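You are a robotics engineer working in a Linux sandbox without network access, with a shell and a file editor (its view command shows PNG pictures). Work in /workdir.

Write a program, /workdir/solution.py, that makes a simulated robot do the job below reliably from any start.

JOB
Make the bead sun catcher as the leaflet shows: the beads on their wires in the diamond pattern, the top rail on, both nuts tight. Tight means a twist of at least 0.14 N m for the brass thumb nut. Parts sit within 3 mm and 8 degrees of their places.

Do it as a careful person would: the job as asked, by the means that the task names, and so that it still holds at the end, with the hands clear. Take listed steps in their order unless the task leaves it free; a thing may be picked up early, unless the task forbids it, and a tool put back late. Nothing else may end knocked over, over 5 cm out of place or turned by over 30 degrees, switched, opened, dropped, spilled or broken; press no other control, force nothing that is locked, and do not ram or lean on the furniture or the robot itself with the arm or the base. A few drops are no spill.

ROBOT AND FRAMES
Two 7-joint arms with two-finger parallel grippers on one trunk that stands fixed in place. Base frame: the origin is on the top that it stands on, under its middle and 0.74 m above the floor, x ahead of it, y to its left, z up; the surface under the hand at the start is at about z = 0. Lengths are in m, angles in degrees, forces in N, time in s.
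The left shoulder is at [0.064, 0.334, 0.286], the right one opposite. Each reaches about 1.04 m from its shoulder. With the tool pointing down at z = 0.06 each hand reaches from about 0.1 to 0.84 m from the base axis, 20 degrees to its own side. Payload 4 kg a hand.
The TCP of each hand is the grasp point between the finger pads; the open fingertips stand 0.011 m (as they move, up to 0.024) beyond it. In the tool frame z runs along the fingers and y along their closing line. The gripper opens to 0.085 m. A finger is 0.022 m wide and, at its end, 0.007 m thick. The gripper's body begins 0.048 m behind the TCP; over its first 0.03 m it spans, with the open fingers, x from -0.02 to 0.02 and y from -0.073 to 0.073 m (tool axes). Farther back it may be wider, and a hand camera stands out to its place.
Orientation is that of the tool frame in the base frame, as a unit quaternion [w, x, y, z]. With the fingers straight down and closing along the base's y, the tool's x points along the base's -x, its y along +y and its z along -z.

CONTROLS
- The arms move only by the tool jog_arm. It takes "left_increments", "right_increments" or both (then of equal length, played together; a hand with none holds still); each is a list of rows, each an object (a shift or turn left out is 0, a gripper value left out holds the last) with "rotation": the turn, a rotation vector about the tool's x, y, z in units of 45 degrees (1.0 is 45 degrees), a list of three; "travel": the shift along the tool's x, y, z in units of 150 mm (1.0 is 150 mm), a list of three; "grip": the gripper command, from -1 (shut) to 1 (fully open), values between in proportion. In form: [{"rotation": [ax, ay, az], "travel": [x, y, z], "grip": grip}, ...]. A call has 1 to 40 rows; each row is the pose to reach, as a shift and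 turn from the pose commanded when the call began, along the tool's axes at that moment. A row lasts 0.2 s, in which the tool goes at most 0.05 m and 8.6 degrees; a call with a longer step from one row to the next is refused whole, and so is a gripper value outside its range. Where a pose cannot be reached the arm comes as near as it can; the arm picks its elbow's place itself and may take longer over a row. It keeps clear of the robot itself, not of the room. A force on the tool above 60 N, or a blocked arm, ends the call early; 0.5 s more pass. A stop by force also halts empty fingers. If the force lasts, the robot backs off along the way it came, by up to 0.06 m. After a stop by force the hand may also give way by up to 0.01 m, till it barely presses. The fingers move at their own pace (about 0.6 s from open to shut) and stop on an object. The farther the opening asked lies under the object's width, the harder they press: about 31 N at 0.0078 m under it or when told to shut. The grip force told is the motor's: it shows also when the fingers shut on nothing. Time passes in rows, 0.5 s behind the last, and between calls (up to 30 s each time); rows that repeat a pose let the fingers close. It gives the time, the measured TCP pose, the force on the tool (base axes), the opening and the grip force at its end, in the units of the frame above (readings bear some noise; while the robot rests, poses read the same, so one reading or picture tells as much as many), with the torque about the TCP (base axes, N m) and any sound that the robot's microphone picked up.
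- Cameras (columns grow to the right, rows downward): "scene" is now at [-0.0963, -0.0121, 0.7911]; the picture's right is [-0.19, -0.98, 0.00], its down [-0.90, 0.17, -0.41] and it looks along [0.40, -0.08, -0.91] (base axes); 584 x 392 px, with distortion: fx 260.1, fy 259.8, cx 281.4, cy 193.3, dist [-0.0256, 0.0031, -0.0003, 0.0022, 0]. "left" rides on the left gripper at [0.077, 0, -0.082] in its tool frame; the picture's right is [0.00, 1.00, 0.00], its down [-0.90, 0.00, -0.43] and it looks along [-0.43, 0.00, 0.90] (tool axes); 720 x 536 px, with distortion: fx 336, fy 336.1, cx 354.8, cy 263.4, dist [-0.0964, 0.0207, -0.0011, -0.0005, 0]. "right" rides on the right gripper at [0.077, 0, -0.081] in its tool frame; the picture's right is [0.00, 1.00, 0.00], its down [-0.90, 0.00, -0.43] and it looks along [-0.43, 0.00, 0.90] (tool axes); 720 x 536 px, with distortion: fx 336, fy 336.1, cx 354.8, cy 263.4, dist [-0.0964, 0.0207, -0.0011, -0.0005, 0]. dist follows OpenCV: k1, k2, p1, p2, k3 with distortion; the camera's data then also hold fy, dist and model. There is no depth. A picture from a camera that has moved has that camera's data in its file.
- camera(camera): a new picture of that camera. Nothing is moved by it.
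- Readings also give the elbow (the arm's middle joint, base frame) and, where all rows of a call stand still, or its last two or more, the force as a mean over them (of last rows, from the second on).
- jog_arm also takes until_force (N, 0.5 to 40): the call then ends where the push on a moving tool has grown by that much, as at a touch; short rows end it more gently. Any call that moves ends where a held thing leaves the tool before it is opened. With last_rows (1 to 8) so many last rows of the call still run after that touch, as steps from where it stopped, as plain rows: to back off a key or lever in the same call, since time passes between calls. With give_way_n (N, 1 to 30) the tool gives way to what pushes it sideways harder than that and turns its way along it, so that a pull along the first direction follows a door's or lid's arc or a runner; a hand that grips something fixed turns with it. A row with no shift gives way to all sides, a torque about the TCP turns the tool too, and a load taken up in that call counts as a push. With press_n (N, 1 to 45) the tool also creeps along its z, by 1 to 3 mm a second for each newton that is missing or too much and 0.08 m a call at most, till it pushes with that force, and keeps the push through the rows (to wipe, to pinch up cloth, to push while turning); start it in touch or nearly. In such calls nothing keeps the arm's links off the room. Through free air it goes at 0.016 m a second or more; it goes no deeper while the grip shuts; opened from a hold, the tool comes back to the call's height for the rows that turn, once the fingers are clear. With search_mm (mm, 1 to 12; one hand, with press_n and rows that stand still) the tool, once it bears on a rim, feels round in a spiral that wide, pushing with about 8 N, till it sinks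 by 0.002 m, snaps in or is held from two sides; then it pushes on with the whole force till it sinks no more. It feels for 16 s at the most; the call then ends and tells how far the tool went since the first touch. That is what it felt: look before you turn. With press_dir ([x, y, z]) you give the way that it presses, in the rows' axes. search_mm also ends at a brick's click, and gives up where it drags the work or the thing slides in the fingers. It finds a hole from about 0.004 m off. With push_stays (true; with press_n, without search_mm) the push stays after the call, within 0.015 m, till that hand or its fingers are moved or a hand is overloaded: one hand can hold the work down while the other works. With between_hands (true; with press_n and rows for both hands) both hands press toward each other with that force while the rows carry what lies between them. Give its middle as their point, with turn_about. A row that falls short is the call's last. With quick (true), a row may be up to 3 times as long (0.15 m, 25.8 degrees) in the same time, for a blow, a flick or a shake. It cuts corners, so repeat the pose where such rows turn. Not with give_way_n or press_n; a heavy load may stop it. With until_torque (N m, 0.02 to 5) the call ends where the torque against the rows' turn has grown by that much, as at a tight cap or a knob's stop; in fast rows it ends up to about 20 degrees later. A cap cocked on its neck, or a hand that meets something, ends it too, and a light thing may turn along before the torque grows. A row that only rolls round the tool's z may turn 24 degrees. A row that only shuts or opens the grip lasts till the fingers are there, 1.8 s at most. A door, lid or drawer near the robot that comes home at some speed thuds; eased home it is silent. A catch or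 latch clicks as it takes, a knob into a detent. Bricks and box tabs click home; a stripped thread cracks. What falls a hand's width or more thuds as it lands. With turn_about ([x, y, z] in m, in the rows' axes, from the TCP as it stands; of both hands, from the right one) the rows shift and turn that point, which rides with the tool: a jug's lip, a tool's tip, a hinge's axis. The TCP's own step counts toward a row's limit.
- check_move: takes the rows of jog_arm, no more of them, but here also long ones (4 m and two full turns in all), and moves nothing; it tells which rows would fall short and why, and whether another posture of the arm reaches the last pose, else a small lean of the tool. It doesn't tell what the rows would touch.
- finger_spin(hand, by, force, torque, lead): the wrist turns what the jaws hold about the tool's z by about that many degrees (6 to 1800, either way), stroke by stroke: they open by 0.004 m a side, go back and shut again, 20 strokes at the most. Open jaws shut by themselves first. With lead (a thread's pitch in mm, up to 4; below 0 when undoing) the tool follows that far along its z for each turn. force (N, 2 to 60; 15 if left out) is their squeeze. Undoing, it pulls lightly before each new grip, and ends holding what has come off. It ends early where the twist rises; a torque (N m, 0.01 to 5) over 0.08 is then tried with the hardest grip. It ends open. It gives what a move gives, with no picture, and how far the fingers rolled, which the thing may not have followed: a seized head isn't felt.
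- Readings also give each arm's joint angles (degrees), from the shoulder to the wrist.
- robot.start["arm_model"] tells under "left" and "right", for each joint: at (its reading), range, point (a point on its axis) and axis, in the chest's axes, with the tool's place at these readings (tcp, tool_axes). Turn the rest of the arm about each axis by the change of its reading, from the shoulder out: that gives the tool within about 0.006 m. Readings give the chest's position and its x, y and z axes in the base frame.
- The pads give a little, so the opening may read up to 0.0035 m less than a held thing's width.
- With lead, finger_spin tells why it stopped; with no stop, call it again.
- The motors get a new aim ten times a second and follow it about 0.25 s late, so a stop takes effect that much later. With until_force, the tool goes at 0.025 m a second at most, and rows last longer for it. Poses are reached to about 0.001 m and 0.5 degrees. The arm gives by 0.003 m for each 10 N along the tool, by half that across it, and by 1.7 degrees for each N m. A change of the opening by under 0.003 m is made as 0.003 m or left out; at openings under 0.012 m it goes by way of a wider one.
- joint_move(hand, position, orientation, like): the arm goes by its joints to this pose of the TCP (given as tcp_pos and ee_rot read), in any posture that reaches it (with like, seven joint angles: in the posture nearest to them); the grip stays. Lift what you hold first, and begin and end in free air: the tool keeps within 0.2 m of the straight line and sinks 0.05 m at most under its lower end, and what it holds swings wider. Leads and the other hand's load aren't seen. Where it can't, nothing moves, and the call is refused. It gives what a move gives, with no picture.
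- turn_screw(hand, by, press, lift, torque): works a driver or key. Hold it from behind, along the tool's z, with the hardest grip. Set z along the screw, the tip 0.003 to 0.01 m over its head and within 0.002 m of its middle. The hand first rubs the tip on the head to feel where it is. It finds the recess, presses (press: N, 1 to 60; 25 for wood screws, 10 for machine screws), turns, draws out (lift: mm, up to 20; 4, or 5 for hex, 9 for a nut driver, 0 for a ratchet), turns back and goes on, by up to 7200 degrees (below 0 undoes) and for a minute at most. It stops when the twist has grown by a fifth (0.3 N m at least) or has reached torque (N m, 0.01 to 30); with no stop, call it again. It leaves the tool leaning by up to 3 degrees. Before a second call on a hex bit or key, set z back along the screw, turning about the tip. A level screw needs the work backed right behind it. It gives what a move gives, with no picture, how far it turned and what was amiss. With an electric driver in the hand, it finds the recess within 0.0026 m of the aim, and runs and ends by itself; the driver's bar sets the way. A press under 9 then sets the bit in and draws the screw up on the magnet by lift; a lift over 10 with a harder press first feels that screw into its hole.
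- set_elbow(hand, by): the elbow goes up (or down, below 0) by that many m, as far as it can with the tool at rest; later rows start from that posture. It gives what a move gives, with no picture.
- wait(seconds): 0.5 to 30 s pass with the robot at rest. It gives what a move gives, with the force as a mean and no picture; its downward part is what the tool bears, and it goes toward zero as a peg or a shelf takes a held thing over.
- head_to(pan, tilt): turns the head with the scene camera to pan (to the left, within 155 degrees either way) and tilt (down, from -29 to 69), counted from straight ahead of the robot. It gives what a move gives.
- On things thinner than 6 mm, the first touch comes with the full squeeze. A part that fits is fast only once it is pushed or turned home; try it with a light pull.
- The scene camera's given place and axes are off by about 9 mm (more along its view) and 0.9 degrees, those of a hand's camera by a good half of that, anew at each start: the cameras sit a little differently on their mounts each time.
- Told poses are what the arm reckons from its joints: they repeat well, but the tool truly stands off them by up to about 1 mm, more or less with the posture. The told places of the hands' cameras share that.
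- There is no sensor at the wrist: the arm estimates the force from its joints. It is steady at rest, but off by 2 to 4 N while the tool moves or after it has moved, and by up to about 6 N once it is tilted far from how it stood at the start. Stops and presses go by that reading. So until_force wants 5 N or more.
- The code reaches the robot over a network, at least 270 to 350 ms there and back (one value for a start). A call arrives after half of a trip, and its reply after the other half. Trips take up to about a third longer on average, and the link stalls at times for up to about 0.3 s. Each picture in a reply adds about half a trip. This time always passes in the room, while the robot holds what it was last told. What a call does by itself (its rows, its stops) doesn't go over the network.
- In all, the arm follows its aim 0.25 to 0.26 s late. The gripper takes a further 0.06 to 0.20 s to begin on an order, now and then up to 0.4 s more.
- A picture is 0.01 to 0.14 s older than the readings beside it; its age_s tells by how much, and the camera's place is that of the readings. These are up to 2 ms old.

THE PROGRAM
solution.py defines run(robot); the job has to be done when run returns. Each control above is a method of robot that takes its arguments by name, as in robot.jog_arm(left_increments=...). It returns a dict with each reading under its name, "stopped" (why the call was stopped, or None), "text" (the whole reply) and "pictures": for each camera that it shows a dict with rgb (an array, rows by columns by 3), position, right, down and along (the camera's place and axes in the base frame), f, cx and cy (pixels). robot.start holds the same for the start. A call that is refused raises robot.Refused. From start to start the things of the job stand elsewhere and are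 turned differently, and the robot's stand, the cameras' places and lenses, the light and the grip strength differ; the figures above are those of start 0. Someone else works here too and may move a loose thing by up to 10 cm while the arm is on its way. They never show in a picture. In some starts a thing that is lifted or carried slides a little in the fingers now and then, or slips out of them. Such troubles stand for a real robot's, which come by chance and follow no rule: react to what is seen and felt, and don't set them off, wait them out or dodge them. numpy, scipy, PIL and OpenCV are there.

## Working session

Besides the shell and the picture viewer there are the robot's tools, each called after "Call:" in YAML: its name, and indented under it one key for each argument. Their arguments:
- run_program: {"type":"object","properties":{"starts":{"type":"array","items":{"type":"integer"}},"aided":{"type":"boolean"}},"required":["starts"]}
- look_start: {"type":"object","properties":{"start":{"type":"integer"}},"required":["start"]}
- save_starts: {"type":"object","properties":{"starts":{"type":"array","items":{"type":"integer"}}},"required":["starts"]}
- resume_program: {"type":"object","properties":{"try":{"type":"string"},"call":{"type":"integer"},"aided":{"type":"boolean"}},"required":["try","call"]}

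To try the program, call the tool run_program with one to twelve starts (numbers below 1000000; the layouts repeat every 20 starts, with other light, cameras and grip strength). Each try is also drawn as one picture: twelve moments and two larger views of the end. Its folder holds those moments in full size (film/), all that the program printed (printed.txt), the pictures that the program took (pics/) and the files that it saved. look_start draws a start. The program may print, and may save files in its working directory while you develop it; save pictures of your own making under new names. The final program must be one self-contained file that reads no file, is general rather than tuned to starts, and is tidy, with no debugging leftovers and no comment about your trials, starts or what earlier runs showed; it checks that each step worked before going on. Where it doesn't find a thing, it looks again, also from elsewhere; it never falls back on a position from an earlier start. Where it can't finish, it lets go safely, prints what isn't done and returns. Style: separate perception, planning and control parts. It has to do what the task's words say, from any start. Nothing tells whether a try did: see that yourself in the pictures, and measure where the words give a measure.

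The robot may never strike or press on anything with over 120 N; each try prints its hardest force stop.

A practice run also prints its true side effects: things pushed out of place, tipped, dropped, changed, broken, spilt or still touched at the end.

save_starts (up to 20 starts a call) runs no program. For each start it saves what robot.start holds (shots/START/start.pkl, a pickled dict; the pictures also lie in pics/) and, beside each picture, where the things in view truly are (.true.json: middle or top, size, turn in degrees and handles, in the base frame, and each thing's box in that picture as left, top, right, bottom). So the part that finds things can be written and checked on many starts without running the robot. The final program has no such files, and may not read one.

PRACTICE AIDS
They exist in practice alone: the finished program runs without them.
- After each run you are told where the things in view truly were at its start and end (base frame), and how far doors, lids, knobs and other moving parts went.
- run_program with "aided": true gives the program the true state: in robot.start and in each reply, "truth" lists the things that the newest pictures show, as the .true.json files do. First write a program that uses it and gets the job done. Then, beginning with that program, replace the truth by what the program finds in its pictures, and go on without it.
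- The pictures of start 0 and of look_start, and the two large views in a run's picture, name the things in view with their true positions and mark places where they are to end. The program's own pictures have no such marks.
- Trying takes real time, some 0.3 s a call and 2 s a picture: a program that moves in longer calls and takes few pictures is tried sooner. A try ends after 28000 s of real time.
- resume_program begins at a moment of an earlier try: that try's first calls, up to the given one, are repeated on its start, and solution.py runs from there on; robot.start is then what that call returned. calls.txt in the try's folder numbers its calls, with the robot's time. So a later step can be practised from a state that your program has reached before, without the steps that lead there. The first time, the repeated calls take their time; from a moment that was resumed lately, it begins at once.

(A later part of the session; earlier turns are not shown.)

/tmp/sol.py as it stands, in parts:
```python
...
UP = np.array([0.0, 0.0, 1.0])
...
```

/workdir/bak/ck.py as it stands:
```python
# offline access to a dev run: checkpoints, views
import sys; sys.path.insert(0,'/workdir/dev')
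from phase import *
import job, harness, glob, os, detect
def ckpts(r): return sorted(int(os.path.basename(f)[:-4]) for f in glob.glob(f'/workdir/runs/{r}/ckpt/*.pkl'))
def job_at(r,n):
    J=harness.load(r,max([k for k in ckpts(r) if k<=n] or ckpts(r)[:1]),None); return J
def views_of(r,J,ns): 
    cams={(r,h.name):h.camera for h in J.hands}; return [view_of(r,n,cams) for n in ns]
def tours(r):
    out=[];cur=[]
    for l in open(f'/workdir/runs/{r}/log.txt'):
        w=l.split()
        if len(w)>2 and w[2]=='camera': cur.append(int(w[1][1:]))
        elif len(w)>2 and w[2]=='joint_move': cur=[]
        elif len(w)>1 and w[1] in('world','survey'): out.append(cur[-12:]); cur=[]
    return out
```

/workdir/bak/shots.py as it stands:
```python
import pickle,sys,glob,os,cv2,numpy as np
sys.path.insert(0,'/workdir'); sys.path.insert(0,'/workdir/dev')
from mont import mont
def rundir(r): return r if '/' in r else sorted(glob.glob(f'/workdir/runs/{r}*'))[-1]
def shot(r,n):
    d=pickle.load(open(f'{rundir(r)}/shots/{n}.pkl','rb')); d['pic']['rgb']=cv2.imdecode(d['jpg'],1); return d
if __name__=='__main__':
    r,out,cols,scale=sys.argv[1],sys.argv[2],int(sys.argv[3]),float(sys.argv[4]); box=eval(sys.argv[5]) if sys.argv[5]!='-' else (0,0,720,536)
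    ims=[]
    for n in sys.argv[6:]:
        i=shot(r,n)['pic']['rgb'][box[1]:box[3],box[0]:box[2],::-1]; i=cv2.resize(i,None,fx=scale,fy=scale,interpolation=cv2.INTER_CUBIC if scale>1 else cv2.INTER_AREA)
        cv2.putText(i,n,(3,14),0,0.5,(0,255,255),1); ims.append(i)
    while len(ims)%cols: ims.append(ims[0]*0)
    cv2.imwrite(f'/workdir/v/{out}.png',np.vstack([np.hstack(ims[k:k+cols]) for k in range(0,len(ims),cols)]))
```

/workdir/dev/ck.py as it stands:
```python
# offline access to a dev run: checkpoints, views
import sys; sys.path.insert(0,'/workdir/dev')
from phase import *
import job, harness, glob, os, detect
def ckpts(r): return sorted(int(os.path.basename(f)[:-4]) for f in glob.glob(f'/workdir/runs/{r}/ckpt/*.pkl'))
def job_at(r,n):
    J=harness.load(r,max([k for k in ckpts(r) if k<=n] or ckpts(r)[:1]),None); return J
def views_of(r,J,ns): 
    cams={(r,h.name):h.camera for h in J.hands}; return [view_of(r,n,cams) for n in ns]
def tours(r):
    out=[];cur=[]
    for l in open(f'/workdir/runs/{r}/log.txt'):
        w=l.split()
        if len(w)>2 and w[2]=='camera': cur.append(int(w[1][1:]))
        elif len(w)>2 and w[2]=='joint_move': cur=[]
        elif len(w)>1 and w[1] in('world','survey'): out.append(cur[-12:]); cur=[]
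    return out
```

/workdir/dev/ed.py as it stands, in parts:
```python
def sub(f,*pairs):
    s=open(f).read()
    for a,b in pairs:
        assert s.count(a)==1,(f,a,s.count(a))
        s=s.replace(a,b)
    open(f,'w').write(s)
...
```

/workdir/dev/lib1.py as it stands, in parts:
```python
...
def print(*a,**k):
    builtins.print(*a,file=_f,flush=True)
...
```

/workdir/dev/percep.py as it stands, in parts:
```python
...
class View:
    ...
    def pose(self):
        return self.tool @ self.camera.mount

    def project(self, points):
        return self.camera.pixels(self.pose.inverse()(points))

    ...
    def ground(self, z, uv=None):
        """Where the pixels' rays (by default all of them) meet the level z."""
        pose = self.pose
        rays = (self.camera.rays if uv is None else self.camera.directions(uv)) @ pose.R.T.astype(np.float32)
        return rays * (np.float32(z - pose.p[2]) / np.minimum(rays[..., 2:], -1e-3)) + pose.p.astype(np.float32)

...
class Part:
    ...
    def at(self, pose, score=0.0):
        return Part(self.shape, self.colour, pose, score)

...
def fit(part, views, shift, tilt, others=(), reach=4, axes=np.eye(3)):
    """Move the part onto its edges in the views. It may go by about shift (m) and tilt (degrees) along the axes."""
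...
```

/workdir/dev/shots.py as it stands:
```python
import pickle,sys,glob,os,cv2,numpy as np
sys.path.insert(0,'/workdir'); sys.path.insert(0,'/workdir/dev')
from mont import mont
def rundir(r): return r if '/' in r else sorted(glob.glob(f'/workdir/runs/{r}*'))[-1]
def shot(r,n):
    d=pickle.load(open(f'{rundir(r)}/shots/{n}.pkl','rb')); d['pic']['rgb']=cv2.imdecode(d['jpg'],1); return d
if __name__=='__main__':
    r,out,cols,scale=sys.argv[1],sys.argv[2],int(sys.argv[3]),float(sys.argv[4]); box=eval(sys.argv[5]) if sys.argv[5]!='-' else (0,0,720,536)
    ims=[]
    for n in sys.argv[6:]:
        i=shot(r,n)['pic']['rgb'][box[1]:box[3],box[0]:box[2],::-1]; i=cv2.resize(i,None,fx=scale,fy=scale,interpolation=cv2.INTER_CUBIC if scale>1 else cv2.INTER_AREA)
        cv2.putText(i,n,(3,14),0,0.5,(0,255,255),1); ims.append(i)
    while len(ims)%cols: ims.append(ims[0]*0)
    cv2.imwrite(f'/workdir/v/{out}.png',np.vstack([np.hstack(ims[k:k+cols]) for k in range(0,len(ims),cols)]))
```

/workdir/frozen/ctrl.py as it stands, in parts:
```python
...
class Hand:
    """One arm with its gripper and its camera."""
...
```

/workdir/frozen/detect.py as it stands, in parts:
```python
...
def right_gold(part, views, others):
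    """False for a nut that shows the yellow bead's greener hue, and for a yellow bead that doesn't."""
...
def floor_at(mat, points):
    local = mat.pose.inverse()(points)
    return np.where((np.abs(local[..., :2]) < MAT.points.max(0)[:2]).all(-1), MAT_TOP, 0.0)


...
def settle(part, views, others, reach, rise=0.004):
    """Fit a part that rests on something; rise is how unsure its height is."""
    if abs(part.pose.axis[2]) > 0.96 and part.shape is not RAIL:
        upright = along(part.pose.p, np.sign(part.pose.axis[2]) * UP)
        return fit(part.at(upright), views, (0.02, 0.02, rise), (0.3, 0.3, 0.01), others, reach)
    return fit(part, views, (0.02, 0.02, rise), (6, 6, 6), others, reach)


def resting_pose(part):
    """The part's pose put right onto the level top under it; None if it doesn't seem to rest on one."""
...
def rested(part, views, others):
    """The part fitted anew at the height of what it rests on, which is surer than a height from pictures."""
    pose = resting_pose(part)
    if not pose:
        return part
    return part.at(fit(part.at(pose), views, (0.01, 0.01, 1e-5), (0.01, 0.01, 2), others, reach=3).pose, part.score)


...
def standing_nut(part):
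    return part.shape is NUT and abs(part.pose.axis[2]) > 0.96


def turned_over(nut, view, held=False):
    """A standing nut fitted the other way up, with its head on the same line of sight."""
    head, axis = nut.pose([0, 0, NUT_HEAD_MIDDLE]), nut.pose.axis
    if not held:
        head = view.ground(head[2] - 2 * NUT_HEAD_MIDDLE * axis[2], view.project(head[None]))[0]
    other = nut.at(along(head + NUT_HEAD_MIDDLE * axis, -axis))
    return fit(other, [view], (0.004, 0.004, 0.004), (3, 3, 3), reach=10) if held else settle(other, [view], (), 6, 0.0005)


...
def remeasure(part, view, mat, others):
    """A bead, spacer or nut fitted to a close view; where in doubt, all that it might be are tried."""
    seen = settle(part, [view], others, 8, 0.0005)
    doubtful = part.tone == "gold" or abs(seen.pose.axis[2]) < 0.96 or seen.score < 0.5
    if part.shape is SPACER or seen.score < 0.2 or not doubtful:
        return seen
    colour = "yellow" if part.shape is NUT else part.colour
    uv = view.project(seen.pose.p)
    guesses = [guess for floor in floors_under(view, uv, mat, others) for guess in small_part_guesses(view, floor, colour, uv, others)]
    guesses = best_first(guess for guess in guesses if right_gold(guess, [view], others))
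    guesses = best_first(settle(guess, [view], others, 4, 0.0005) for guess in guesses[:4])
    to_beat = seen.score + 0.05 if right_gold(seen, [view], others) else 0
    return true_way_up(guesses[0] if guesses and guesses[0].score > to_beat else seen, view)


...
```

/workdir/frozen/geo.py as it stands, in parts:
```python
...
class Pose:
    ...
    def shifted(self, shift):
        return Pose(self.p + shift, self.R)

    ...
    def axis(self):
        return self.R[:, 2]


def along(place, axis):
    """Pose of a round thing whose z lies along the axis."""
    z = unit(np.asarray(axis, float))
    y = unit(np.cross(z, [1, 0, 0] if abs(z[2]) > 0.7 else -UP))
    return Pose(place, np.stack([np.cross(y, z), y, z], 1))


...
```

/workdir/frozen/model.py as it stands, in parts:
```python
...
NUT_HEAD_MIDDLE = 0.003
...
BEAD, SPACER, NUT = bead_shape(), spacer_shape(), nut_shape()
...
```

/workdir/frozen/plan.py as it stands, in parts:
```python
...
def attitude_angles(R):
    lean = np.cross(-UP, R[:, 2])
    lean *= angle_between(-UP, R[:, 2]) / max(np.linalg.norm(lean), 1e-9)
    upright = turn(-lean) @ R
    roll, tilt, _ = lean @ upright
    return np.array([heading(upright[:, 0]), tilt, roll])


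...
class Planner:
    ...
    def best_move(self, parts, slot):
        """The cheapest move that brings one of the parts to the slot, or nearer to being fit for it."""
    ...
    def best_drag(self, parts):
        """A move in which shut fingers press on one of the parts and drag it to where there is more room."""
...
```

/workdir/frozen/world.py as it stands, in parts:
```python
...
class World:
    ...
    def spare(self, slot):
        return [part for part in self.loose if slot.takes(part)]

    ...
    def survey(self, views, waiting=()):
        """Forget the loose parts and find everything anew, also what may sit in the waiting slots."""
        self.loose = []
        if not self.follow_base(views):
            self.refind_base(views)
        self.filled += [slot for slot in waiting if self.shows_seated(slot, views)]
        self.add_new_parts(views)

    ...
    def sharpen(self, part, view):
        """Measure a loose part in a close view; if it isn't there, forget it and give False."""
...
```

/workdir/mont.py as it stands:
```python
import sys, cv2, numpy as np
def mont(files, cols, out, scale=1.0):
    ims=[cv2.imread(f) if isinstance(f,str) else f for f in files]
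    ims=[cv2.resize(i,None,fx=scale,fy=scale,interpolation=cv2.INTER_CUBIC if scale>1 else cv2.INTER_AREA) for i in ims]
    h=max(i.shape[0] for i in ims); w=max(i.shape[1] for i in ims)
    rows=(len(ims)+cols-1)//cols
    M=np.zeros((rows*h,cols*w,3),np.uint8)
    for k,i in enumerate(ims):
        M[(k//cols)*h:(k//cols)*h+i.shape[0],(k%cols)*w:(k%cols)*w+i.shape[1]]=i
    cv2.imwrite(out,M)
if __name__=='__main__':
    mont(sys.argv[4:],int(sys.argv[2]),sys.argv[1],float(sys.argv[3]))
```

```bash
cd /workdir; cat > dev/t_drag.py <<'F'
from ck import *
import time
r='024_start0'
print(ckpts(r))
for n in (228,221,214,405,434):
    J=job_at(r,n)
    W,P=J.world,J.planner
    slot=[s for s in J.steps[-1] if s not in W.filled][-1]
    print('ckpt',n,[ (p.name,p.pose.p.round(3),p.pose.axis.round(2)) for p in W.spare(slot)], len(P.failed))
    for p in W.spare(slot):
        t=time.time(); m=P.best_move([p],slot); print('  move',m and (m.hand.name,attitude_angles(m.grasp.R).round(),m.cost),time.time()-t)
        t=time.time(); m=P.best_drag([p]); print('  drag',m and (m.hand.name,attitude_angles(m.grasp.R).round(),m.release.p-m.grasp.p),time.time()-t)
        t=time.time(); m=P.best_move([p],None); print('  move none',m and (m.hand.name,attitude_angles(m.grasp.R).round(),m.cost),time.time()-t)
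F
python dev/t_drag.py; python dev/shots.py 024_start0 a 2 0.9 - 403 432
```

```text
[20, 59, 79, 106, 140, 153, 156, 190, 195, 208, 228, 233, 257, 262, 280, 297, 302, 323, 328, 345, 371, 374, 398, 403, 406, 427, 432, 435]
ckpt 228 [('nut', array([ 0.375, -0.246,  0.013]), array([ 0.,  0., -1.]))] 0
  move None 2.919408082962036
  drag None 0.04789328575134277
  move none None 2.769207000732422
ckpt 221 [('nut', array([ 0.375, -0.246,  0.013]), array([ 0.,  0., -1.])), ('nut', array([0.072, 0.197, 0.008]), array([-0., -0., -1.]))] 0
  move None 2.6949830055236816
  drag None 0.047769784927368164
  move none None 2.900322914123535Traceback (most recent call last):
  File "/workdir/dev/t_drag.py", line 11, in <module>
    t=time.time(); m=P.best_move([p],slot); print('  move',m and (m.hand.name,attitude_angles(m.grasp.R).round(),m.cost),time.time()-t)
                     ~~~~~~~~~~~^^^^^^^^^^
  File "/workdir/dev/plan.py", line 319, in best_move
    best = self.move_for(part, slot, self.hands, best.cost if best else np.inf) or best
           ~~~~~~~~~~~~~^^^^^^^^^^^^^^^^^^^^^^^^^^^^^^^^^^^^^^^^^^^^^^^^^^^^^^^
  File "/workdir/dev/plan.py", line 342, in move_for
    move.cost = cost + room[1] + strain + hand.effort(joints)
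                                          ~~~~~~~~~~~^^^^^^^^
  File "/workdir/dev/ctrl.py", line 64, in effort
    return 0.4 * self.parked + np.abs(joints - self.reading("joint angles")).max() / 300
                                               ~~~~~~~~~~~~^^^^^^^^^^^^^^^^
  File "/workdir/dev/ctrl.py", line 52, in reading
    return np.array(self.link.readings[f"{self.name}_{what}"])
                    ^^^^^^^^^^^^^^^^^^
AttributeError: 'NoneType' object has no attribute 'readings'
```

```bash
cd /workdir; python dev/shots.py 024_start0 a 2 0.9 - 403 432; ls v | tail -3; cat dev/faults.py; cat dev/harness.py; cat dev/model.py | sed -n 1,131p
```

```text
s25.png
scenes0.png
scenes1.png
# dev only: drops parts on purpose and corrupts the belief of the base, to exercise the recoveries
import random, os, re
import job as J
from job import *
P={BEAD:0.2,SPACER:0.5,RAIL:0.6,NUT:0.5}; LEFT={BEAD:3,SPACER:2,RAIL:1,NUT:2}
rng=random.Random(os.getcwd())
carry0=Job.carry
def carry(self,move,hover):
    hand,shape=move.hand,move.part.shape
    if LEFT[shape] and rng.random()<P[shape]:
        LEFT[shape]-=1
        def follow(poses,opening=None,**g):
            del hand.follow
            k=rng.randint(0,min(12,max(len(poses)-5,0)))
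            note('INJECT drop',move.part.name,'row',k,'of',len(poses),poses[k].p)
            rows=hand.rows(poses[:k])+hand.rows(poses[k:k+3],hand.opening+0.012)
            self.link.call('jog_arm',**{hand.name+'_increments':rows})
            hand.grip(SHUT)
            return False
        hand.follow=follow
    r=carry0(self,move,hover)
    hand.__dict__.pop('follow',None)
    return r
Job.carry=carry
def base_faults(p=0.08,most=2):
    out0=Job.carry_out; left=[most]
    def carry_out(self,move,slot):
        if left[0] and rng.random()<p:
            left[0]-=1; b=self.world.base
            d=rng.uniform(0.03,0.1)*level(rng.uniform(0,360)); a=rng.uniform(-20,20)
            note('INJECT base',d,a,'true',b.pose.p)
            b.pose=Pose(b.pose.p+d,turn(UP,a)@b.pose.R)
            move=self.planner.best_move(self.world.spare(slot),slot)
            if not move: return
        return out0(self,move,slot)
    Job.carry_out=carry_out
def nut_faults():
    re0=Job.regrip_nut; left=[1]; k=[rng.randint(1,5)]
    def regrip_nut(self,hand,slot):
        r=re0(self,hand,slot); k[0]-=1
        if k[0]==0: note('INJECT nut unseen'); return None
        return r
    Job.regrip_nut=regrip_nut
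def skip_beads():
    init0=Job.__init__
    def init(self,robot): init0(self,robot); self.steps=self.steps[3:]
    Job.__init__=init
# dev only: checkpoints for resume_program
import pickle, os, sys, glob
import model, devlog
SH={s.name:s for s in(model.BEAD,model.SPACER,model.NUT,model.RAIL,model.BASE,model.MAT,model.LEAFLET)}
class P(pickle.Pickler):
    def persistent_id(s,o):
        if isinstance(o,model.Shape): return ('shape',o.name)
        if type(o).__name__=='Link': return ('link',)
def dump(job):
    if 'runs' not in os.getcwd(): return
    os.makedirs('ckpt',exist_ok=True)
    with open(f'ckpt/{devlog.ncall[0]}.pkl','wb') as f: P(f).dump(job)
def load(run,n,link):
    class U(pickle.Unpickler):
        def persistent_load(s,p): return SH[p[1]] if p[0]=='shape' else link
    d=sorted(glob.glob(f'/workdir/runs/{run}*'))[-1]; devlog.ncall[0]=n
    if link is not None: devlog.last.update({k:v for k,v in link.readings.items() if k not in('pictures','truth')})
    return U(open(f'{d}/ckpt/{n}.pkl','rb')).load()
from geo import *  # dev

# ======================================================================================
# The kit and the hand (lengths in m; a part's origin is its middle, its z the bore)
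# ======================================================================================

ROWS = (("blue", "white", "red", "white", "blue"),
        ("white", "red", "yellow", "red", "white"),
        ("blue", "white", "red", "white", "blue"))
WIRES = (-0.058, -0.029, 0.0, 0.029, 0.058)
POSTS = (-0.098, 0.098)
MAT_TOP, REST_HEIGHT = 0.010, 0.007
BASE_HEIGHT, WIRE_LENGTH, POST_LENGTH = 0.024, 0.079, 0.092
BEAD_HEIGHT, SPACER_HEIGHT, RAIL_HEIGHT, NUT_HEIGHT = 0.022, 0.068, 0.012, 0.016
NUT_HEAD_MIDDLE = 0.003


class Mark:
    """A closed line on a face: a hole's rim (dark inside) or the face's own border."""

    def __init__(self, points, normal, hole):
        self.points, self.normal, self.hole = points, np.array(normal, float), hole


class Shape:
    def __init__(self, name, bodies, marks):
        self.name, self.bodies, self.marks = name, bodies, marks
        self.points = np.vstack([body.points for body in bodies])
        self.radius = np.linalg.norm(self.points, axis=1).max()
        self.skin = np.vstack([body.surface(0.004) for body in bodies])


def end_marks(z, rim, bore, chamfer, x=0.0):
    """The marks of a bored end face; it faces the way of z's sign."""
    side = np.sign(z)
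    marks = [Mark(ring(bore, z - side * chamfer, 16, x), side * UP, True)]
    return marks + ([Mark(ring(rim, z), side * UP, False)] if rim else [])


def face_mark(xs, ys, z):
    corners = [(xs[0], ys[0], z), (xs[1], ys[0], z), (xs[1], ys[1], z), (xs[0], ys[1], z)]
    return Mark(np.array(corners), np.sign(z + 1e-9) * UP, False)


def bead_shape():
    half, radius, flat, bore = BEAD_HEIGHT / 2, 0.012, 0.0082, 0.0022
    body = lathe([(half * h, radius - (radius - flat) * h * h) for h in np.linspace(-1, 1, 7)])
    return Shape("bead", [body], end_marks(half, flat, bore, 0.001) + end_marks(-half, flat, bore, 0.001))


def spacer_shape():
    half, radius, flat, bore, bevel = SPACER_HEIGHT / 2, 0.0109, 0.0101, 0.0035, 0.0008
    body = lathe([(-half, flat), (bevel - half, radius), (half - bevel, radius), (half, flat)])
    return Shape("spacer", [body], end_marks(half, flat, bore, 0.001) + end_marks(-half, flat, bore, 0.001))


def nut_shape():
    """A knurled head on a narrower collar."""
    half, head, collar, under, bore, bevel = NUT_HEIGHT / 2, 0.0108, 0.0067, -0.0018, 0.0033, 0.0005
    bodies = [lathe([(under, head - bevel), (under + bevel, head), (half - bevel, head), (half, head - bevel)]),
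              lathe([(-half, collar - bevel / 2), (bevel / 2 - half, collar), (under, collar)])]
    marks = end_marks(half, head - bevel, bore, bevel) + end_marks(-half, collar - bevel / 2, bore, bevel)
    return Shape("nut", bodies, marks)


def rail_shape():
    xs, ys, half = (-0.115, 0.115), (-0.014, 0.014), RAIL_HEIGHT / 2
    marks = []
    for z in (-half, half):
        marks.append(face_mark(xs, ys, z))
        for x in WIRES + POSTS:
            marks += end_marks(z, 0, 0.0036 if x in POSTS else 0.0025, 0, x)
    return Shape("rail", [box(xs, ys, (-half, half))], marks)


def base_shape():
    """A block with five wires and two threaded posts. Its origin is the middle of its top face."""
    half, bevel, wire, post = np.array([0.12, 0.036, BASE_HEIGHT / 2]), 0.003, 0.0015, 0.0028
    corner = half - bevel + bevel * unit(np.array(list(itertools.product((0, 1), repeat=3))[1:]))
    bodies = [Convex(np.vstack([corner * signs for signs in itertools.product((-1, 1), repeat=3)]) - half * UP)]
    bodies += [lathe([(0, wire), (WIRE_LENGTH - 0.003, wire), (WIRE_LENGTH, 0.0003)], 10, x) for x in WIRES]
    bodies += [lathe([(0, post), (POST_LENGTH - 0.002, post), (POST_LENGTH, post - 0.001)], 12, x) for x in POSTS]
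    return Shape("base", bodies, [])


def mat_shape():
    """The mat and the two rests on it. Its origin is the middle of its top, its y points to the robot."""
    xs, ys = (-0.31, 0.31), (-0.14, 0.14)
    rests = [box((x - 0.0045, x + 0.0045), (0.0655, 0.1145), (0, REST_HEIGHT)) for x in (-0.057, 0.057)]
    return Shape("mat", [box(xs, ys, (-MAT_TOP, 0))] + rests, [face_mark(xs, ys, 0.0)])


def leaflet_shape():
    """A tent card. Its origin is the middle of its near foot, its y points to the robot."""
    profile = ((0, 0), (-0.13, 0.267), (-0.26, 0))
    return Shape("leaflet", [Convex([(x, y, z) for x in (-0.21, 0.21) for y, z in profile])], [])


BEAD, SPACER, NUT = bead_shape(), spacer_shape(), nut_shape()
RAIL, BASE, MAT, LEAFLET = rail_shape(), base_shape(), mat_shape(), leaflet_shape()

MAX_OPENING = 0.085
PAD_HALF_WIDTH = 0.011
CAMERA_MOUNT = Pose([0.077, 0, -0.0818], turn([0, 1, 0], -25.49) @ turn(UP, 90))


def fingertip(opening):
    """How far the fingertips stand beyond the TCP."""
    return np.sqrt(0.0575 ** 2 - (opening / 2 - 0.0057) ** 2) - 0.033


def finger_bodies(opening, travel=0.0):
    """The fingers in the tool frame, with the room they sweep in closing by the travel."""
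    tip, face, bodies = fingertip(opening), opening / 2, []
    reach = fingertip(opening - travel)
    for side in (-1, 1):
        pad = [(face, reach), (face + 0.0075, reach), (face + 0.012, tip - 0.02),
               (face + 0.018, tip - 0.038), (face, tip - 0.038)]
        link = [(face, tip - 0.038), (face + 0.022, tip - 0.032), (0.073, -0.07), (0.07, -0.095), (0.008, -0.075)]
        for outline, half in ((pad, PAD_HALF_WIDTH), (link, 0.0195)):
            bodies.append(Convex([(x, side * y, z) for x in (-half, half) for y, z in outline]))
    return bodies


HAND_BODIES = [box((-0.03, 0.03), (-0.04, 0.04), (-0.09, -0.062)),
               lathe([(-0.36, 0.048), (-0.145, 0.048), (-0.085, 0.04)], 12),
               box((-0.063, -0.03), (-0.024, 0.024), (-0.125, -0.085)),
               box((0.03, 0.094), (-0.032, 0.032), (-0.175, -0.14)),
               box((0.03, 0.1), (-0.016, 0.016), (-0.12, -0.074))]
ARM_FOOT = lathe([(0, 0.052), (0.36, 0.052)])
TRUNK_BODIES = [lathe([(0, 0.055), (0.045, 0.055)]), lathe([(0, 0.05), (0.12, 0.05)]), lathe([(0, 0.02), (0.7, 0.02)])]
```

View /workdir/v/a.png

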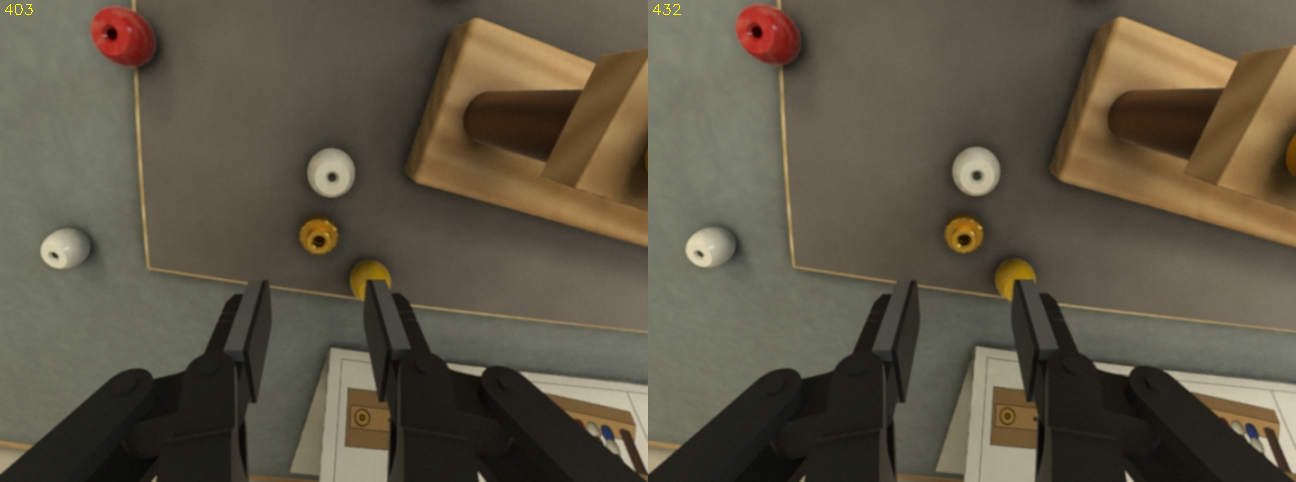

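```bash
cd /workdir; cat > dev/t_drag.py <<'F'
from ck import *
import time, ctrl
ctrl.Hand.effort=lambda s,j:0
r='024_start0'
for n in (228,221,214,208,195,156):
    J=job_at(r,n)
    W,P=J.world,J.planner
    slot=[s for s in J.steps[-1] if s not in W.filled][-1]
    print('ckpt',n,[ (p.name,p.pose.p.round(3),p.pose.axis.round(2)) for p in W.spare(slot)], len(P.failed))
    for p in W.spare(slot):
        if abs(p.pose.p[2]-0.013)<0.001: p.pose=along(np.r_[p.pose.p[:2],0.018],-UP)
        t=time.time(); m=P.best_move([p],slot); print('  move',m and (m.hand.name,attitude_angles(m.grasp.R).round(),m.cost),time.time()-t)
        t=time.time(); m=P.best_drag([p]); print('  drag',m and (m.hand.name,attitude_angles(m.grasp.R).round(),m.release.p-m.grasp.p),time.time()-t)
F
python dev/t_drag.py; grep -v -E "^\S+ +#[0-9]+ (jog_arm|check_move|camera)" runs/024_start0/log.txt | grep -v -E " bead " | head -130 | cut -c1-170
```

```text
ckpt 228 [('nut', array([ 0.375, -0.246,  0.013]), array([ 0.,  0., -1.]))] 0
10   #3 joint_move l 0  [0.4196 0.2201 0.2998] J (-16 14 -42 95 10 74 62) F (-1 1 -1) op 0.0851 0  
24   #5 joint_move r 0  [0.4198 -0.2205 0.2999] J (-15 14 -41 95 10 74 62) F (-1 0 1) op 0.0851 0  
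43 base [-0.0065 0.0308 0.2663] 0.0589 0.4781 0.5281 0.3442 True
43 world [0.3046 -0.0867 0.0343] 0.4781 (17 2 2 1)
43     rail [0.0874 -0.0117 0.0060] 1.0000 0.6262
43     nut [0.4031 -0.2785 0.0180] 1.0000 0.5237
43     nut [0.2284 0.1683 0.0180] 1.0000 0.5447
43     spacer [0.4511 -0.0949 0.0235] 0.4078 0.4812
43     spacer [0.3244 0.1395 0.0440] 1.0000 0.4218
43 MOVE spacer 1 right [0.3244 0.1395 0.0440] [130.0 0.0000 0.0000] [133.1 -0.0000 0.0000] True 0.6697
84 sharpen spacer [0.3244 0.1395 0.0440] spacer [0.3248 0.1397 0.0440] [-0.0003 0.0002 1.0000] 0.4226 (2.0 1.0)
92 INJECT drop spacer row 3 of 14 [0.3221 0.0992 0.2134]
96 LOST [0.3156 0.0186 0.2132]
106   #38 joint_move r 0  [0.4198 -0.2199 0.2997] J (-16 14 -41 95 9 74 62) F (-2 0 0) op 0.0504 0  
114   #41 joint_move l 0  [0.4201 0.2197 0.3000] J (-18 14 -44 95 10 74 61) F (0 0 -1) op 0.0851 0  
135 base [0.2846 -0.1104 -0.1575] -0.1530 0.5050 0.5050 0.3438 True
135 seat spacer 1 [-0.1698 0.8357 1.3] 0.0810 (0.2646 5.6)
135 survey (17 2 2 1)
135     rail [0.0880 -0.0118 0.0060] 1.0000 0.5981
135     nut [0.2286 0.1680 0.0180] 1.0000 0.5202
135     nut [0.4033 -0.2789 0.0180] 1.0000 0.4929
135     spacer [0.3090 0.1616 0.0212] 0.0099 0.4299
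135     spacer [0.4508 -0.0949 0.0237] 0.4158 0.4360
135 MOVE spacer 1 right [0.3090 0.1616 0.0212] [102.2 30.0 -0.0000] [-77.1 -59.4 0.0000] True 4.2
163 sharpen spacer [0.3090 0.1616 0.0212] spacer [0.3090 0.1622 0.0211] [0.2111 -0.9775 0.0063] 0.3647 (1.8 1.0)
180 held ([0.0180 0.1240 1.5] 1.2 0.5682)
180 base [-0.8528 1.0 -0.2926] -0.0188 0.4356 0.4856 0.3169 True
188 lowered 0.0909 0.0001
194 base [0.3968 -1.4 -0.1699] 0.0601 0.4620 0.5120 0.3558 True
194 seat spacer 1 [-1.1 1.0 0.1382] 0.5704 (2.0 1.0)
194 MOVE spacer 2 right [0.4508 -0.0949 0.0237] [-179.1 10.0 0.0000] [148.0 -55.4 -0.0000] True 4.9
194   #80 check right hand would fall short: row 15, 16, 17 (row 15: joint 6, 7 at its end (1 is at the shoulder); short by 0.002 m and 23.0 degrees; another posture of t
194   #81 check right hand would fall short: row 16, 17, 18, 19, 20, 21, 22, 23 (row 16: joint 4 at its end (1 is at the shoulder); short by 0.001 m and 121.0 degrees; an
203 sharpen spacer [0.4508 -0.0949 0.0237] spacer [0.4504 -0.0947 0.0234] [0.8852 0.0140 0.4649] 0.3279 (1.8 1.0)
210   #89 check right hand would fall short: row 9, 10, 11, 12, 13, 14, 15, 16, 17, 18, 19, 20, 21 (row 9: joint 6, 7 at its end (1 is at the shoulder); short by 0.018 m 
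210   #90 check right hand would fall short: row 12, 13, 14, 15, 16, 17, 18, 19, 20, 21, 22, 23, 24, 25 (row 12: joint 6, 7 at its end (1 is at the shoulder); short by 0.
210   #91 check right hand would fall short: row 14, 15, 16, 17, 18, 19, 20, 21, 22, 23, 24, 25, 26 (row 14: joint 6, 7 at its end (1 is at the shoulder); short by 0.006 
210   #92 check right hand would fall short: row 16, 17, 18, 19, 20, 21, 22, 23, 24, 25, 26, 27, 28 (row 16: joint 6, 7 at its end (1 is at the shoulder); short by 0.001 
228   #95 joint_move r 0  [0.4202 -0.2205 0.3004] J (29 18 -33 114 58 83 44) F (0 1 -2) op 0.0216 31  
232 held ([-1.7 0.3175 2.4] 3.1 0.5376)
232 base [0.9711 0.2170 -0.0312] -0.1326 0.5832 0.6582 0.4766 True
241 lowered 0.0909 0.0001
247 base [0.2000 -0.7863 0.3169] 0.0911 0.6807 0.7557 0.5515 True
247 seat spacer 2 [-0.0184 -0.7162 -1.3] 0.5385 (2.0 1.0)
247 MOVE top rail right [0.0880 -0.0118 0.0060] [-90.7 0.0005 -0.0006] [87.9 0.0000 0.0000] True 3.4
247   #107 check right hand would fall short: row 14, 15, 16, 17, 18, 19, 20, 21 (row 14: the arm would meet the robot's body; short by 0.006 m and 156.0 degrees; another
247   #108 check right hand would fall short: row 15, 16 (row 15: joint 6, 7 at its end (1 is at the shoulder); short by 0.002 m and 17.0 degrees; another posture of the 
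258 rail guesses (0.5266 0.5680 0.7339 0.5552 0.4615)
258 sharpen rail [0.0880 -0.0118 0.0060] rail [0.0875 -0.0121 0.0067] [-0.0031 0.0055 1.0000] 0.7339 (2.0 1.0)
266   #116 check right hand would fall short: row 13, 14, 15, 16, 17, 18, 19, 20, 21, 22, 23, 24, 25, 26, 27, 28, 29, 30, 31, 32, 33, 34, 35, 36, 37, 38 (row 13: joint 6,
266   #117 check right hand would fall short: row 27, 28, 29, 30, 31, 32, 33 (row 27: joint 6, 7 at its end (1 is at the shoulder); short by 0.006 m and 152.0 degrees; an
266   #118 check right hand would fall short: row 32, 33, 34, 35, 36, 37, 38 (row 32: joint 6, 7 at its end (1 is at the shoulder); short by 0.001 m and 150.0 degrees; an
266   #119 check right hand would fall short: row 15, 16, 17 (row 15: joint 6, 7 at its end (1 is at the shoulder); short by 0.032 m and 0.0 degrees; another posture of t
266   #120 check right hand would fall short: row 15, 16 (row 15: joint 6, 7 at its end (1 is at the shoulder); short by 0.034 m and 0.0 degrees; another posture of the a
266   #121 check right hand would fall short: row 15, 16, 17 (row 15: joint 6, 7 at its end (1 is at the shoulder); short by 0.032 m and 0.0 degrees; another posture of t
266   #122 check right hand would fall short: row 15, 16 (row 15: joint 6, 7 at its end (1 is at the shoulder); short by 0.034 m and 0.0 degrees; another posture of the a
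266   #123 check right hand would fall short: row 15, 16, 17 (row 15: joint 6, 7 at its end (1 is at the shoulder); short by 0.032 m and 0.0 degrees; another posture of t
266   #124 check right hand would fall short: row 15, 16 (row 15: joint 6, 7 at its end (1 is at the shoulder); short by 0.035 m and 0.0 degrees; another posture of the a
266   #125 check right hand would fall short: row 15, 16, 17 (row 15: joint 6, 7 at its end (1 is at the shoulder); short by 0.032 m and 0.0 degrees; another posture of t
266   #126 check right hand would fall short: row 15, 16 (row 15: joint 6, 7 at its end (1 is at the shoulder); short by 0.035 m and 0.0 degrees; another posture of the a
266   #127 check right hand would fall short: row 14, 15, 16, 17, 18, 19, 20, 21, 22, 23, 24, 25, 26, 27, 28, 29, 30 (row 14: joint 6, 7 at its end (1 is at the shoulder)
266   #128 check right hand would fall short: row 14, 15, 16, 17, 18, 19, 20, 21, 22, 23, 24, 25, 26, 27, 28, 29, 30, 31, 32, 33, 34, 35 (row 14: joint 6, 7 at its end (1
281   #132 joint_move r 0  [0.4198 -0.2200 0.2996] J (-17 14 -43 95 10 74 60) F (-1 1 -1) op 0.0280 31  
285 held ([-0.3520 0.0018 -0.0336] 0.1948 0.6827)
285 base [-0.6524 0.4276 0.1743] 0.0371 0.5640 0.6188 0.3401 True
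290 lowered 0.0233 -0.0003
292 base [0.1896 0.6188 0.2369] 0.0897 0.7317 0.7317 0.5255 True
292 seat top rail [0.1334 -0.2945 -0.5736] 0.5424 (2.0 1.0)
292 MOVE nut 1 right [0.4033 -0.2789 0.0180] [30.0 0.0000 0.0000] [58.0 0.0000 -0.0000] True 0.2003
298 sharpen nut [0.4033 -0.2789 0.0180] nut [0.4032 -0.2786 0.0180] [-0.0004 -0.0001 1.0000] 0.5300 (1.9 1.0)
306 INJECT drop nut row 0 of 11 [0.4037 -0.2781 0.1365]
310 LOST [0.4036 -0.2783 0.1701]
314 new nut [0.3742 -0.2457 0.0180] [0.0000 0.0000 1.0000] 0.4923
314 MOVE nut 1 right [0.3742 -0.2457 0.0180] [30.0 0.0000 0.0000] [43.0 0.0000 0.0000] True 0.3998
320 sharpen nut [0.3742 -0.2457 0.0180] nut [0.3728 -0.2468 0.0172] [0.0000 -0.0002 -1.0000] 0.4435 (2.0 1.0)
320 REVISE failed
320 MOVE nut 1 right [0.2286 0.1680 0.0180] [30.0 0.0000 0.0000] [13.0 0.0000 0.0000] True 2.5
326 sharpen nut [0.2286 0.1680 0.0180] nut [0.2286 0.1681 0.0180] [-0.0003 -0.0001 1.0000] 0.5167 (1.2 1.0)
335 INJECT drop nut row 3 of 15 [0.2366 0.1289 0.1700]
340 LOST [0.2526 0.0506 0.1703]
351   #172 joint_move r 0  [0.4197 -0.2200 0.2995] J (-16 14 -42 95 10 74 62) F (0 0 0) op 0.0507 0  
357   #175 joint_move l 0  [0.4202 0.2202 0.2997] J (-18 14 -44 95 10 74 61) F (2 0 -1) op 0.0851 0  
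377 base [-0.4043 -0.7074 -0.4892] -0.0291 0.4823 0.6661 0.4709 True
377 seat nut 1 [-0.2399 -0.6785 4.6] 0.0872 (0.3686 4.0)
377 survey (17 0 2 0)
377     nut [0.3734 -0.2469 0.0134] 1.0000 0.4613
377     nut [0.1908 0.1667 0.0180] 1.0000 0.5074
377 MOVE nut 1 right [0.3734 -0.2469 0.0134] [-170.0 0.0000 0.0000] [-167.0 0.0003 -0.0000] True 0.6786
399 sharpen nut [0.3734 -0.2469 0.0134] nut [0.3752 -0.2459 0.0135] [0.0005 0.0001 -1.0000] 0.3913 (2.0 1.0)
399 REVISE failed
399 MOVE nut 1 right [0.1908 0.1667 0.0180] [-140.0 0.0000 0.0000] [-167.0 0.0000 -0.0000] True 3.2
406 sharpen nut [0.1908 0.1667 0.0180] nut [0.1906 0.1676 0.0180] [0.0001 0.0001 1.0000] 0.5480 (2.0 1.0)
415 INJECT drop nut row 2 of 15 [0.1902 0.1678 0.1699]
419 LOST [0.2150 0.0887 0.1698]
424 new nut [0.0722 0.1971 0.0080] [-0.0000 -0.0000 -1.0000] 0.5734
424 MOVE nut 1 left [0.0722 0.1971 0.0080] [120.0 60.0 -0.0000] [-150.0 -30.0 0.0000] False 15.0
445 sharpen nut [0.0722 0.1971 0.0080] nut [0.0726 0.1971 0.0080] [0.0002 -0.0001 -1.0000] 0.4496 (2.0 1.0)
461 held [-1.1 -0.1180 0.6857] 0.5812 0.5072
471 sharpen nut [0.2149 -0.0400 0.0241] nut [0.2136 -0.0399 0.0241] [0.8654 0.4565 -0.2067] 0.1888 (0.8718 1.0)
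509   #236 joint_move r 0  [0.4208 -0.2199 0.3000] J (-16 14 -42 95 10 74 62) F (0 0 0) op 0.0384 0  
516   #239 joint_move l 0  [0.4198 0.2199 0.2999] J (-16 14 -42 95 10 74 62) F (1 -1 -2) op 0.0344 0  
538 base [0.1422 0.5560 0.4523] -0.0161 0.5228 0.6512 0.5113 True
538 seat nut 1 [0.5264 -0.2461 -0.6075] 0.0641 (0.4000 5.0)
538 seat nut 2 [-0.1714 -0.7590 1.4] 0.0798 (0.5904 1.7)
538 survey (17 0 2 0)
538     nut [0.2081 -0.0501 0.0202] 0.4447 0.5662
538     nut [0.3734 -0.2464 0.0131] 1.0000 0.4134
538 MOVE nut 1 right [0.3734 -0.2464 0.0131] [-170.0 0.0000 0.0000] [-167.0 -0.0010 0.0000] True 0.6614
566 sharpen nut [0.3734 -0.2464 0.0131] nut [0.3756 -0.2457 0.0131] [0.0005 0.0001 -1.0000] 0.3855 (2.0 1.0)
566 REVISE failed
566 MOVE nut 1 left [0.2081 -0.0501 0.0202] [9.6 0.0000 0.0000] [30.0 63.6 -0.0000] False 8.1
584 sharpen nut [0.2081 -0.0501 0.0202] nut [0.2081 -0.0499 0.0202] [0.8812 0.1959 0.4302] 0.6831 (2.0 1.0)
593   #272 check left hand would fall short: row 11 (row 11: the arm would meet the robot's body; short by 0.006 m and 4.0 degrees; another posture of the arm reaches the
593   #273 check left hand would fall short: row 17 (row 17: the arm would meet the robot's body; short by 0.02 m and 0.0 degrees; another posture of the arm reaches the 
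593   #274 check left hand would fall short: row 22 (row 22: the arm would meet the robot's body; short by 0.001 m and 3.0 degrees; another posture of the arm reaches the
593 INJECT drop nut row 6 of 54 [0.3300 0.0161 0.1709]
598 LOST [0.3298 0.0159 0.1713]
602 new nut [0.4436 0.0174 0.0080] [0.0000 0.0000 -1.0000] 0.5121
602 MOVE nut 1 left [0.4436 0.0174 0.0080] [160.0 -20.0 -0.0000] [-120.0 58.0 -0.0000] False 14.2
615 sharpen nut [0.4436 0.0174 0.0080] nut [0.4435 0.0173 0.0080] [0.0001 -0.0001 -1.0000] 0.5203 (1.9 1.0)
630 held [1.9 -0.1250 -2.5] 3.4 0.5771
640 sharpen nut [0.3553 0.0956 0.0289] nut [0.3554 0.0987 0.0289] [-0.4855 -0.8643 -0.1315] 0.1231 (0.9744 1.0)
674   #305 joint_move r 0  [0.4201 -0.2199 0.3000] J (-16 14 -42 95 10 74 62) F (0 0 0) op 0.0364 0  
682   #308 joint_move l 0  [0.4197 0.2196 0.2998] J (-17 14 -43 95 10 74 62) F (1 0 0) op 0.0336 0  
702 base [-0.1897 -0.3396 -0.3536] 0.0797 0.4755 0.6592 0.4695 True
702 seat nut 1 [-0.5564 -0.7159 5.0] 0.0799 (0.3462 4.0)
702 seat nut 2 [1.2 -0.4561 0.3521] 0.0861 (0.5812 6.0)
702 survey (17 0 2 0)
702     nut [0.3733 -0.2469 0.0133] 1.0000 0.4327
702     nut [0.3550 0.1055 0.0198] 0.5488 0.4856Traceback (most recent call last):
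  File "/workdir/dev/t_drag.py", line 12, in <module>
    t=time.time(); m=P.best_move([p],slot); print('  move',m and (m.hand.name,attitude_angles(m.grasp.R).round(),m.cost),time.time()-t)
                                                                              ^^^^^^^^^^^^^^^
NameError: name 'attitude_angles' is not defined
```

```bash
cd /workdir; sed -i 's/^import time, ctrl/import time, ctrl\nfrom plan import */; s/for n in (228,221,214,208,195,156)/for n in (228,156,435)/' dev/t_drag.py; python dev/t_drag.py;  python dev/shots.py 024_start0 a 2 0.9 - 228 297
```

```text
ckpt 228 [('nut', array([ 0.375, -0.246,  0.013]), array([ 0.,  0., -1.]))] 0
  move ('right', array([ 20., -20.,   0.]), np.float64(14.643582294746729)) 3.078355550765991
  drag ('right', array([0., 0., 0.]), array([ 0.0043, -0.0246,  0.    ])) 0.19228553771972656
ckpt 156 [('nut', array([0.229, 0.168, 0.018]), array([0., 0., 1.])), ('nut', array([ 0.373, -0.247,  0.018]), array([ 0., -0., -1.]))] 0
  move ('right', array([90.,  0.,  0.]), np.float64(2.1864335363588525)) 0.24811387062072754
  drag ('right', array([0., 0., 0.]), array([0.025, 0.   , 0.   ])) 0.1638808250427246
  move ('right', array([ 30., -20.,   0.]), np.float64(14.146853528418081)) 2.4058425426483154
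  drag ('right', array([0., 0., 0.]), array([ 0.0043, -0.0246,  0.    ])) 0.15863466262817383
ckpt 435 [('nut', array([ 0.376, -0.246,  0.013]), array([ 0.,  0., -1.]))] 0
  move ('right', array([ 20., -20.,   0.]), np.float64(14.636938711134299)) 2.7928688526153564
  drag ('right', array([0., 0., 0.]), array([-0.0043, -0.0246,  0.    ])) 0.15646100044250488
```

View /workdir/v/a.png

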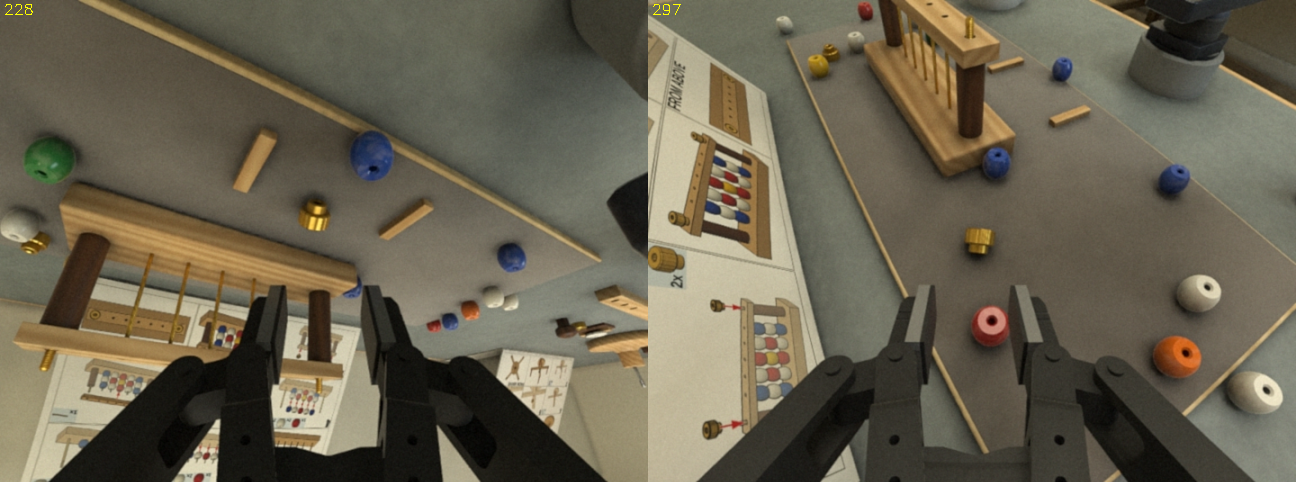

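```bash
cd /workdir; cp dev/*.py bak/ 2>/dev/null; cat > /tmp/e.py <<'F'
import sys; sys.path.insert(0,'/workdir/dev')
from ed import sub
sub('/workdir/dev/detect.py',
('''    pose = resting_pose(part)
    if not pose:
        return part
''','''    pose = resting_pose(part) or standing_nut(part) and resting_pose(upended(part))
    if not pose:
        return part
'''),
('''def turned_over(nut, view, held=False):
    """A standing nut fitted the other way up, with its head on the same line of sight."""
    head, axis = nut.pose([0, 0, NUT_HEAD_MIDDLE]), nut.pose.axis
    if not held:
        head = view.ground(head[2] - 2 * NUT_HEAD_MIDDLE * axis[2], view.project(head[None]))[0]
    other = nut.at(along(head + NUT_HEAD_MIDDLE * axis, -axis))
    return fit(other, [view], (0.004, 0.004, 0.004), (3, 3, 3), reach=10) if held else settle(other, [view], (), 6, 0.0005)
''','''def upended(nut):
    """The nut the other way up, with its head in the same place."""
    return nut.at(along(nut.pose([0, 0, 2 * NUT_HEAD_MIDDLE]), -nut.pose.axis))


def turned_over(nut, view, held=False):
    """A standing nut fitted the other way up, with its head on the same line of sight."""
    if held:
        return fit(upended(nut), [view], (0.004, 0.004, 0.004), (3, 3, 3), reach=10)
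    head = nut.pose([0, 0, NUT_HEAD_MIDDLE])
    moved = view.ground(head[2] - 2 * NUT_HEAD_MIDDLE * nut.pose.axis[2], view.project(head[None]))[0]
    return settle(upended(nut.at(nut.pose.shifted(moved - head))), [view], (), 6, 0.0005)
'''),
('''    doubtful = part.tone == "gold" or abs(seen.pose.axis[2]) < 0.96 or seen.score < 0.5
''','''    sunk = seen.pose(seen.shape.points)[:, 2].min() < floor_at(mat, seen.pose.p) - 0.004
    doubtful = sunk or part.tone == "gold" or abs(seen.pose.axis[2]) < 0.96 or seen.score < 0.5
'''),
('''if right_gold(seen, [view], others) else 0''','''if right_gold(seen, [view], others) and not sunk else 0'''))
F
cat dev/ed.py; python /tmp/e.py
cat > dev/t_sunk.py <<'F'
from ck import *
from plan import *
r='024_start0'
for n,v in ((398,403),(427,432)):
    J=job_at(r,n); W=J.world
    p=[p for p in W.loose if p.shape is NUT][0]
    view,=views_of(r,J,[v]); print(p.pose.p,p.pose.axis)
    W.sharpen(p,view); print(' ->',p.pose.p,p.pose.axis,p.score)
for t in tours(r)[2:]:
    J=job_at(r,t[0]); W=J.world
    W.survey(views_of(r,J,t)); print(t[0],[(p.pose.p.round(4),p.pose.axis[2].round(2),round(p.score,2)) for p in W.loose if p.shape is NUT])
F
python dev/t_sunk.py
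```

```text
def sub(f,*pairs):
    s=open(f).read()
    for a,b in pairs:
        assert s.count(a)==1,(f,a,s.count(a))
        s=s.replace(a,b)
    open(f,'w').write(s)
def between(f,a,b,new):
    s=open(f).read(); i=s.index(a); j=s.index(b,i); open(f,'w').write(s[:i]+new+s[j:])
[ 0.3734 -0.2469  0.013 ] [0.0002 0.0002 1.    ]
 -> [ 0.3735 -0.2462  0.018 ] [ 0.  0. -1.] 0.4660009185863299
[ 0.3732 -0.2467  0.0134] [ 0.0001 -0.      1.    ]
 -> [ 0.3733 -0.2465  0.018 ] [ 0.  0. -1.] 0.4306536373500349
177 [(array([ 0.3733, -0.2473,  0.018 ]), np.float64(-1.0), np.float64(0.46)), (array([0.1908, 0.1667, 0.018 ]), np.float64(1.0), np.float64(0.51))]
241 [(array([ 0.2081, -0.0501,  0.0202]), np.float64(0.44), np.float64(0.57)), (array([ 0.3729, -0.2464,  0.018 ]), np.float64(-1.0), np.float64(0.41))]
310 [(array([ 0.3732, -0.2473,  0.018 ]), np.float64(-1.0), np.float64(0.43)), (array([0.355 , 0.1055, 0.0198]), np.float64(0.55), np.float64(0.49))]
382 [(array([ 0.373 , -0.2467,  0.018 ]), np.float64(-1.0), np.float64(0.39))]
414 [(array([ 0.373 , -0.2471,  0.018 ]), np.float64(-1.0), np.float64(0.44))]
```

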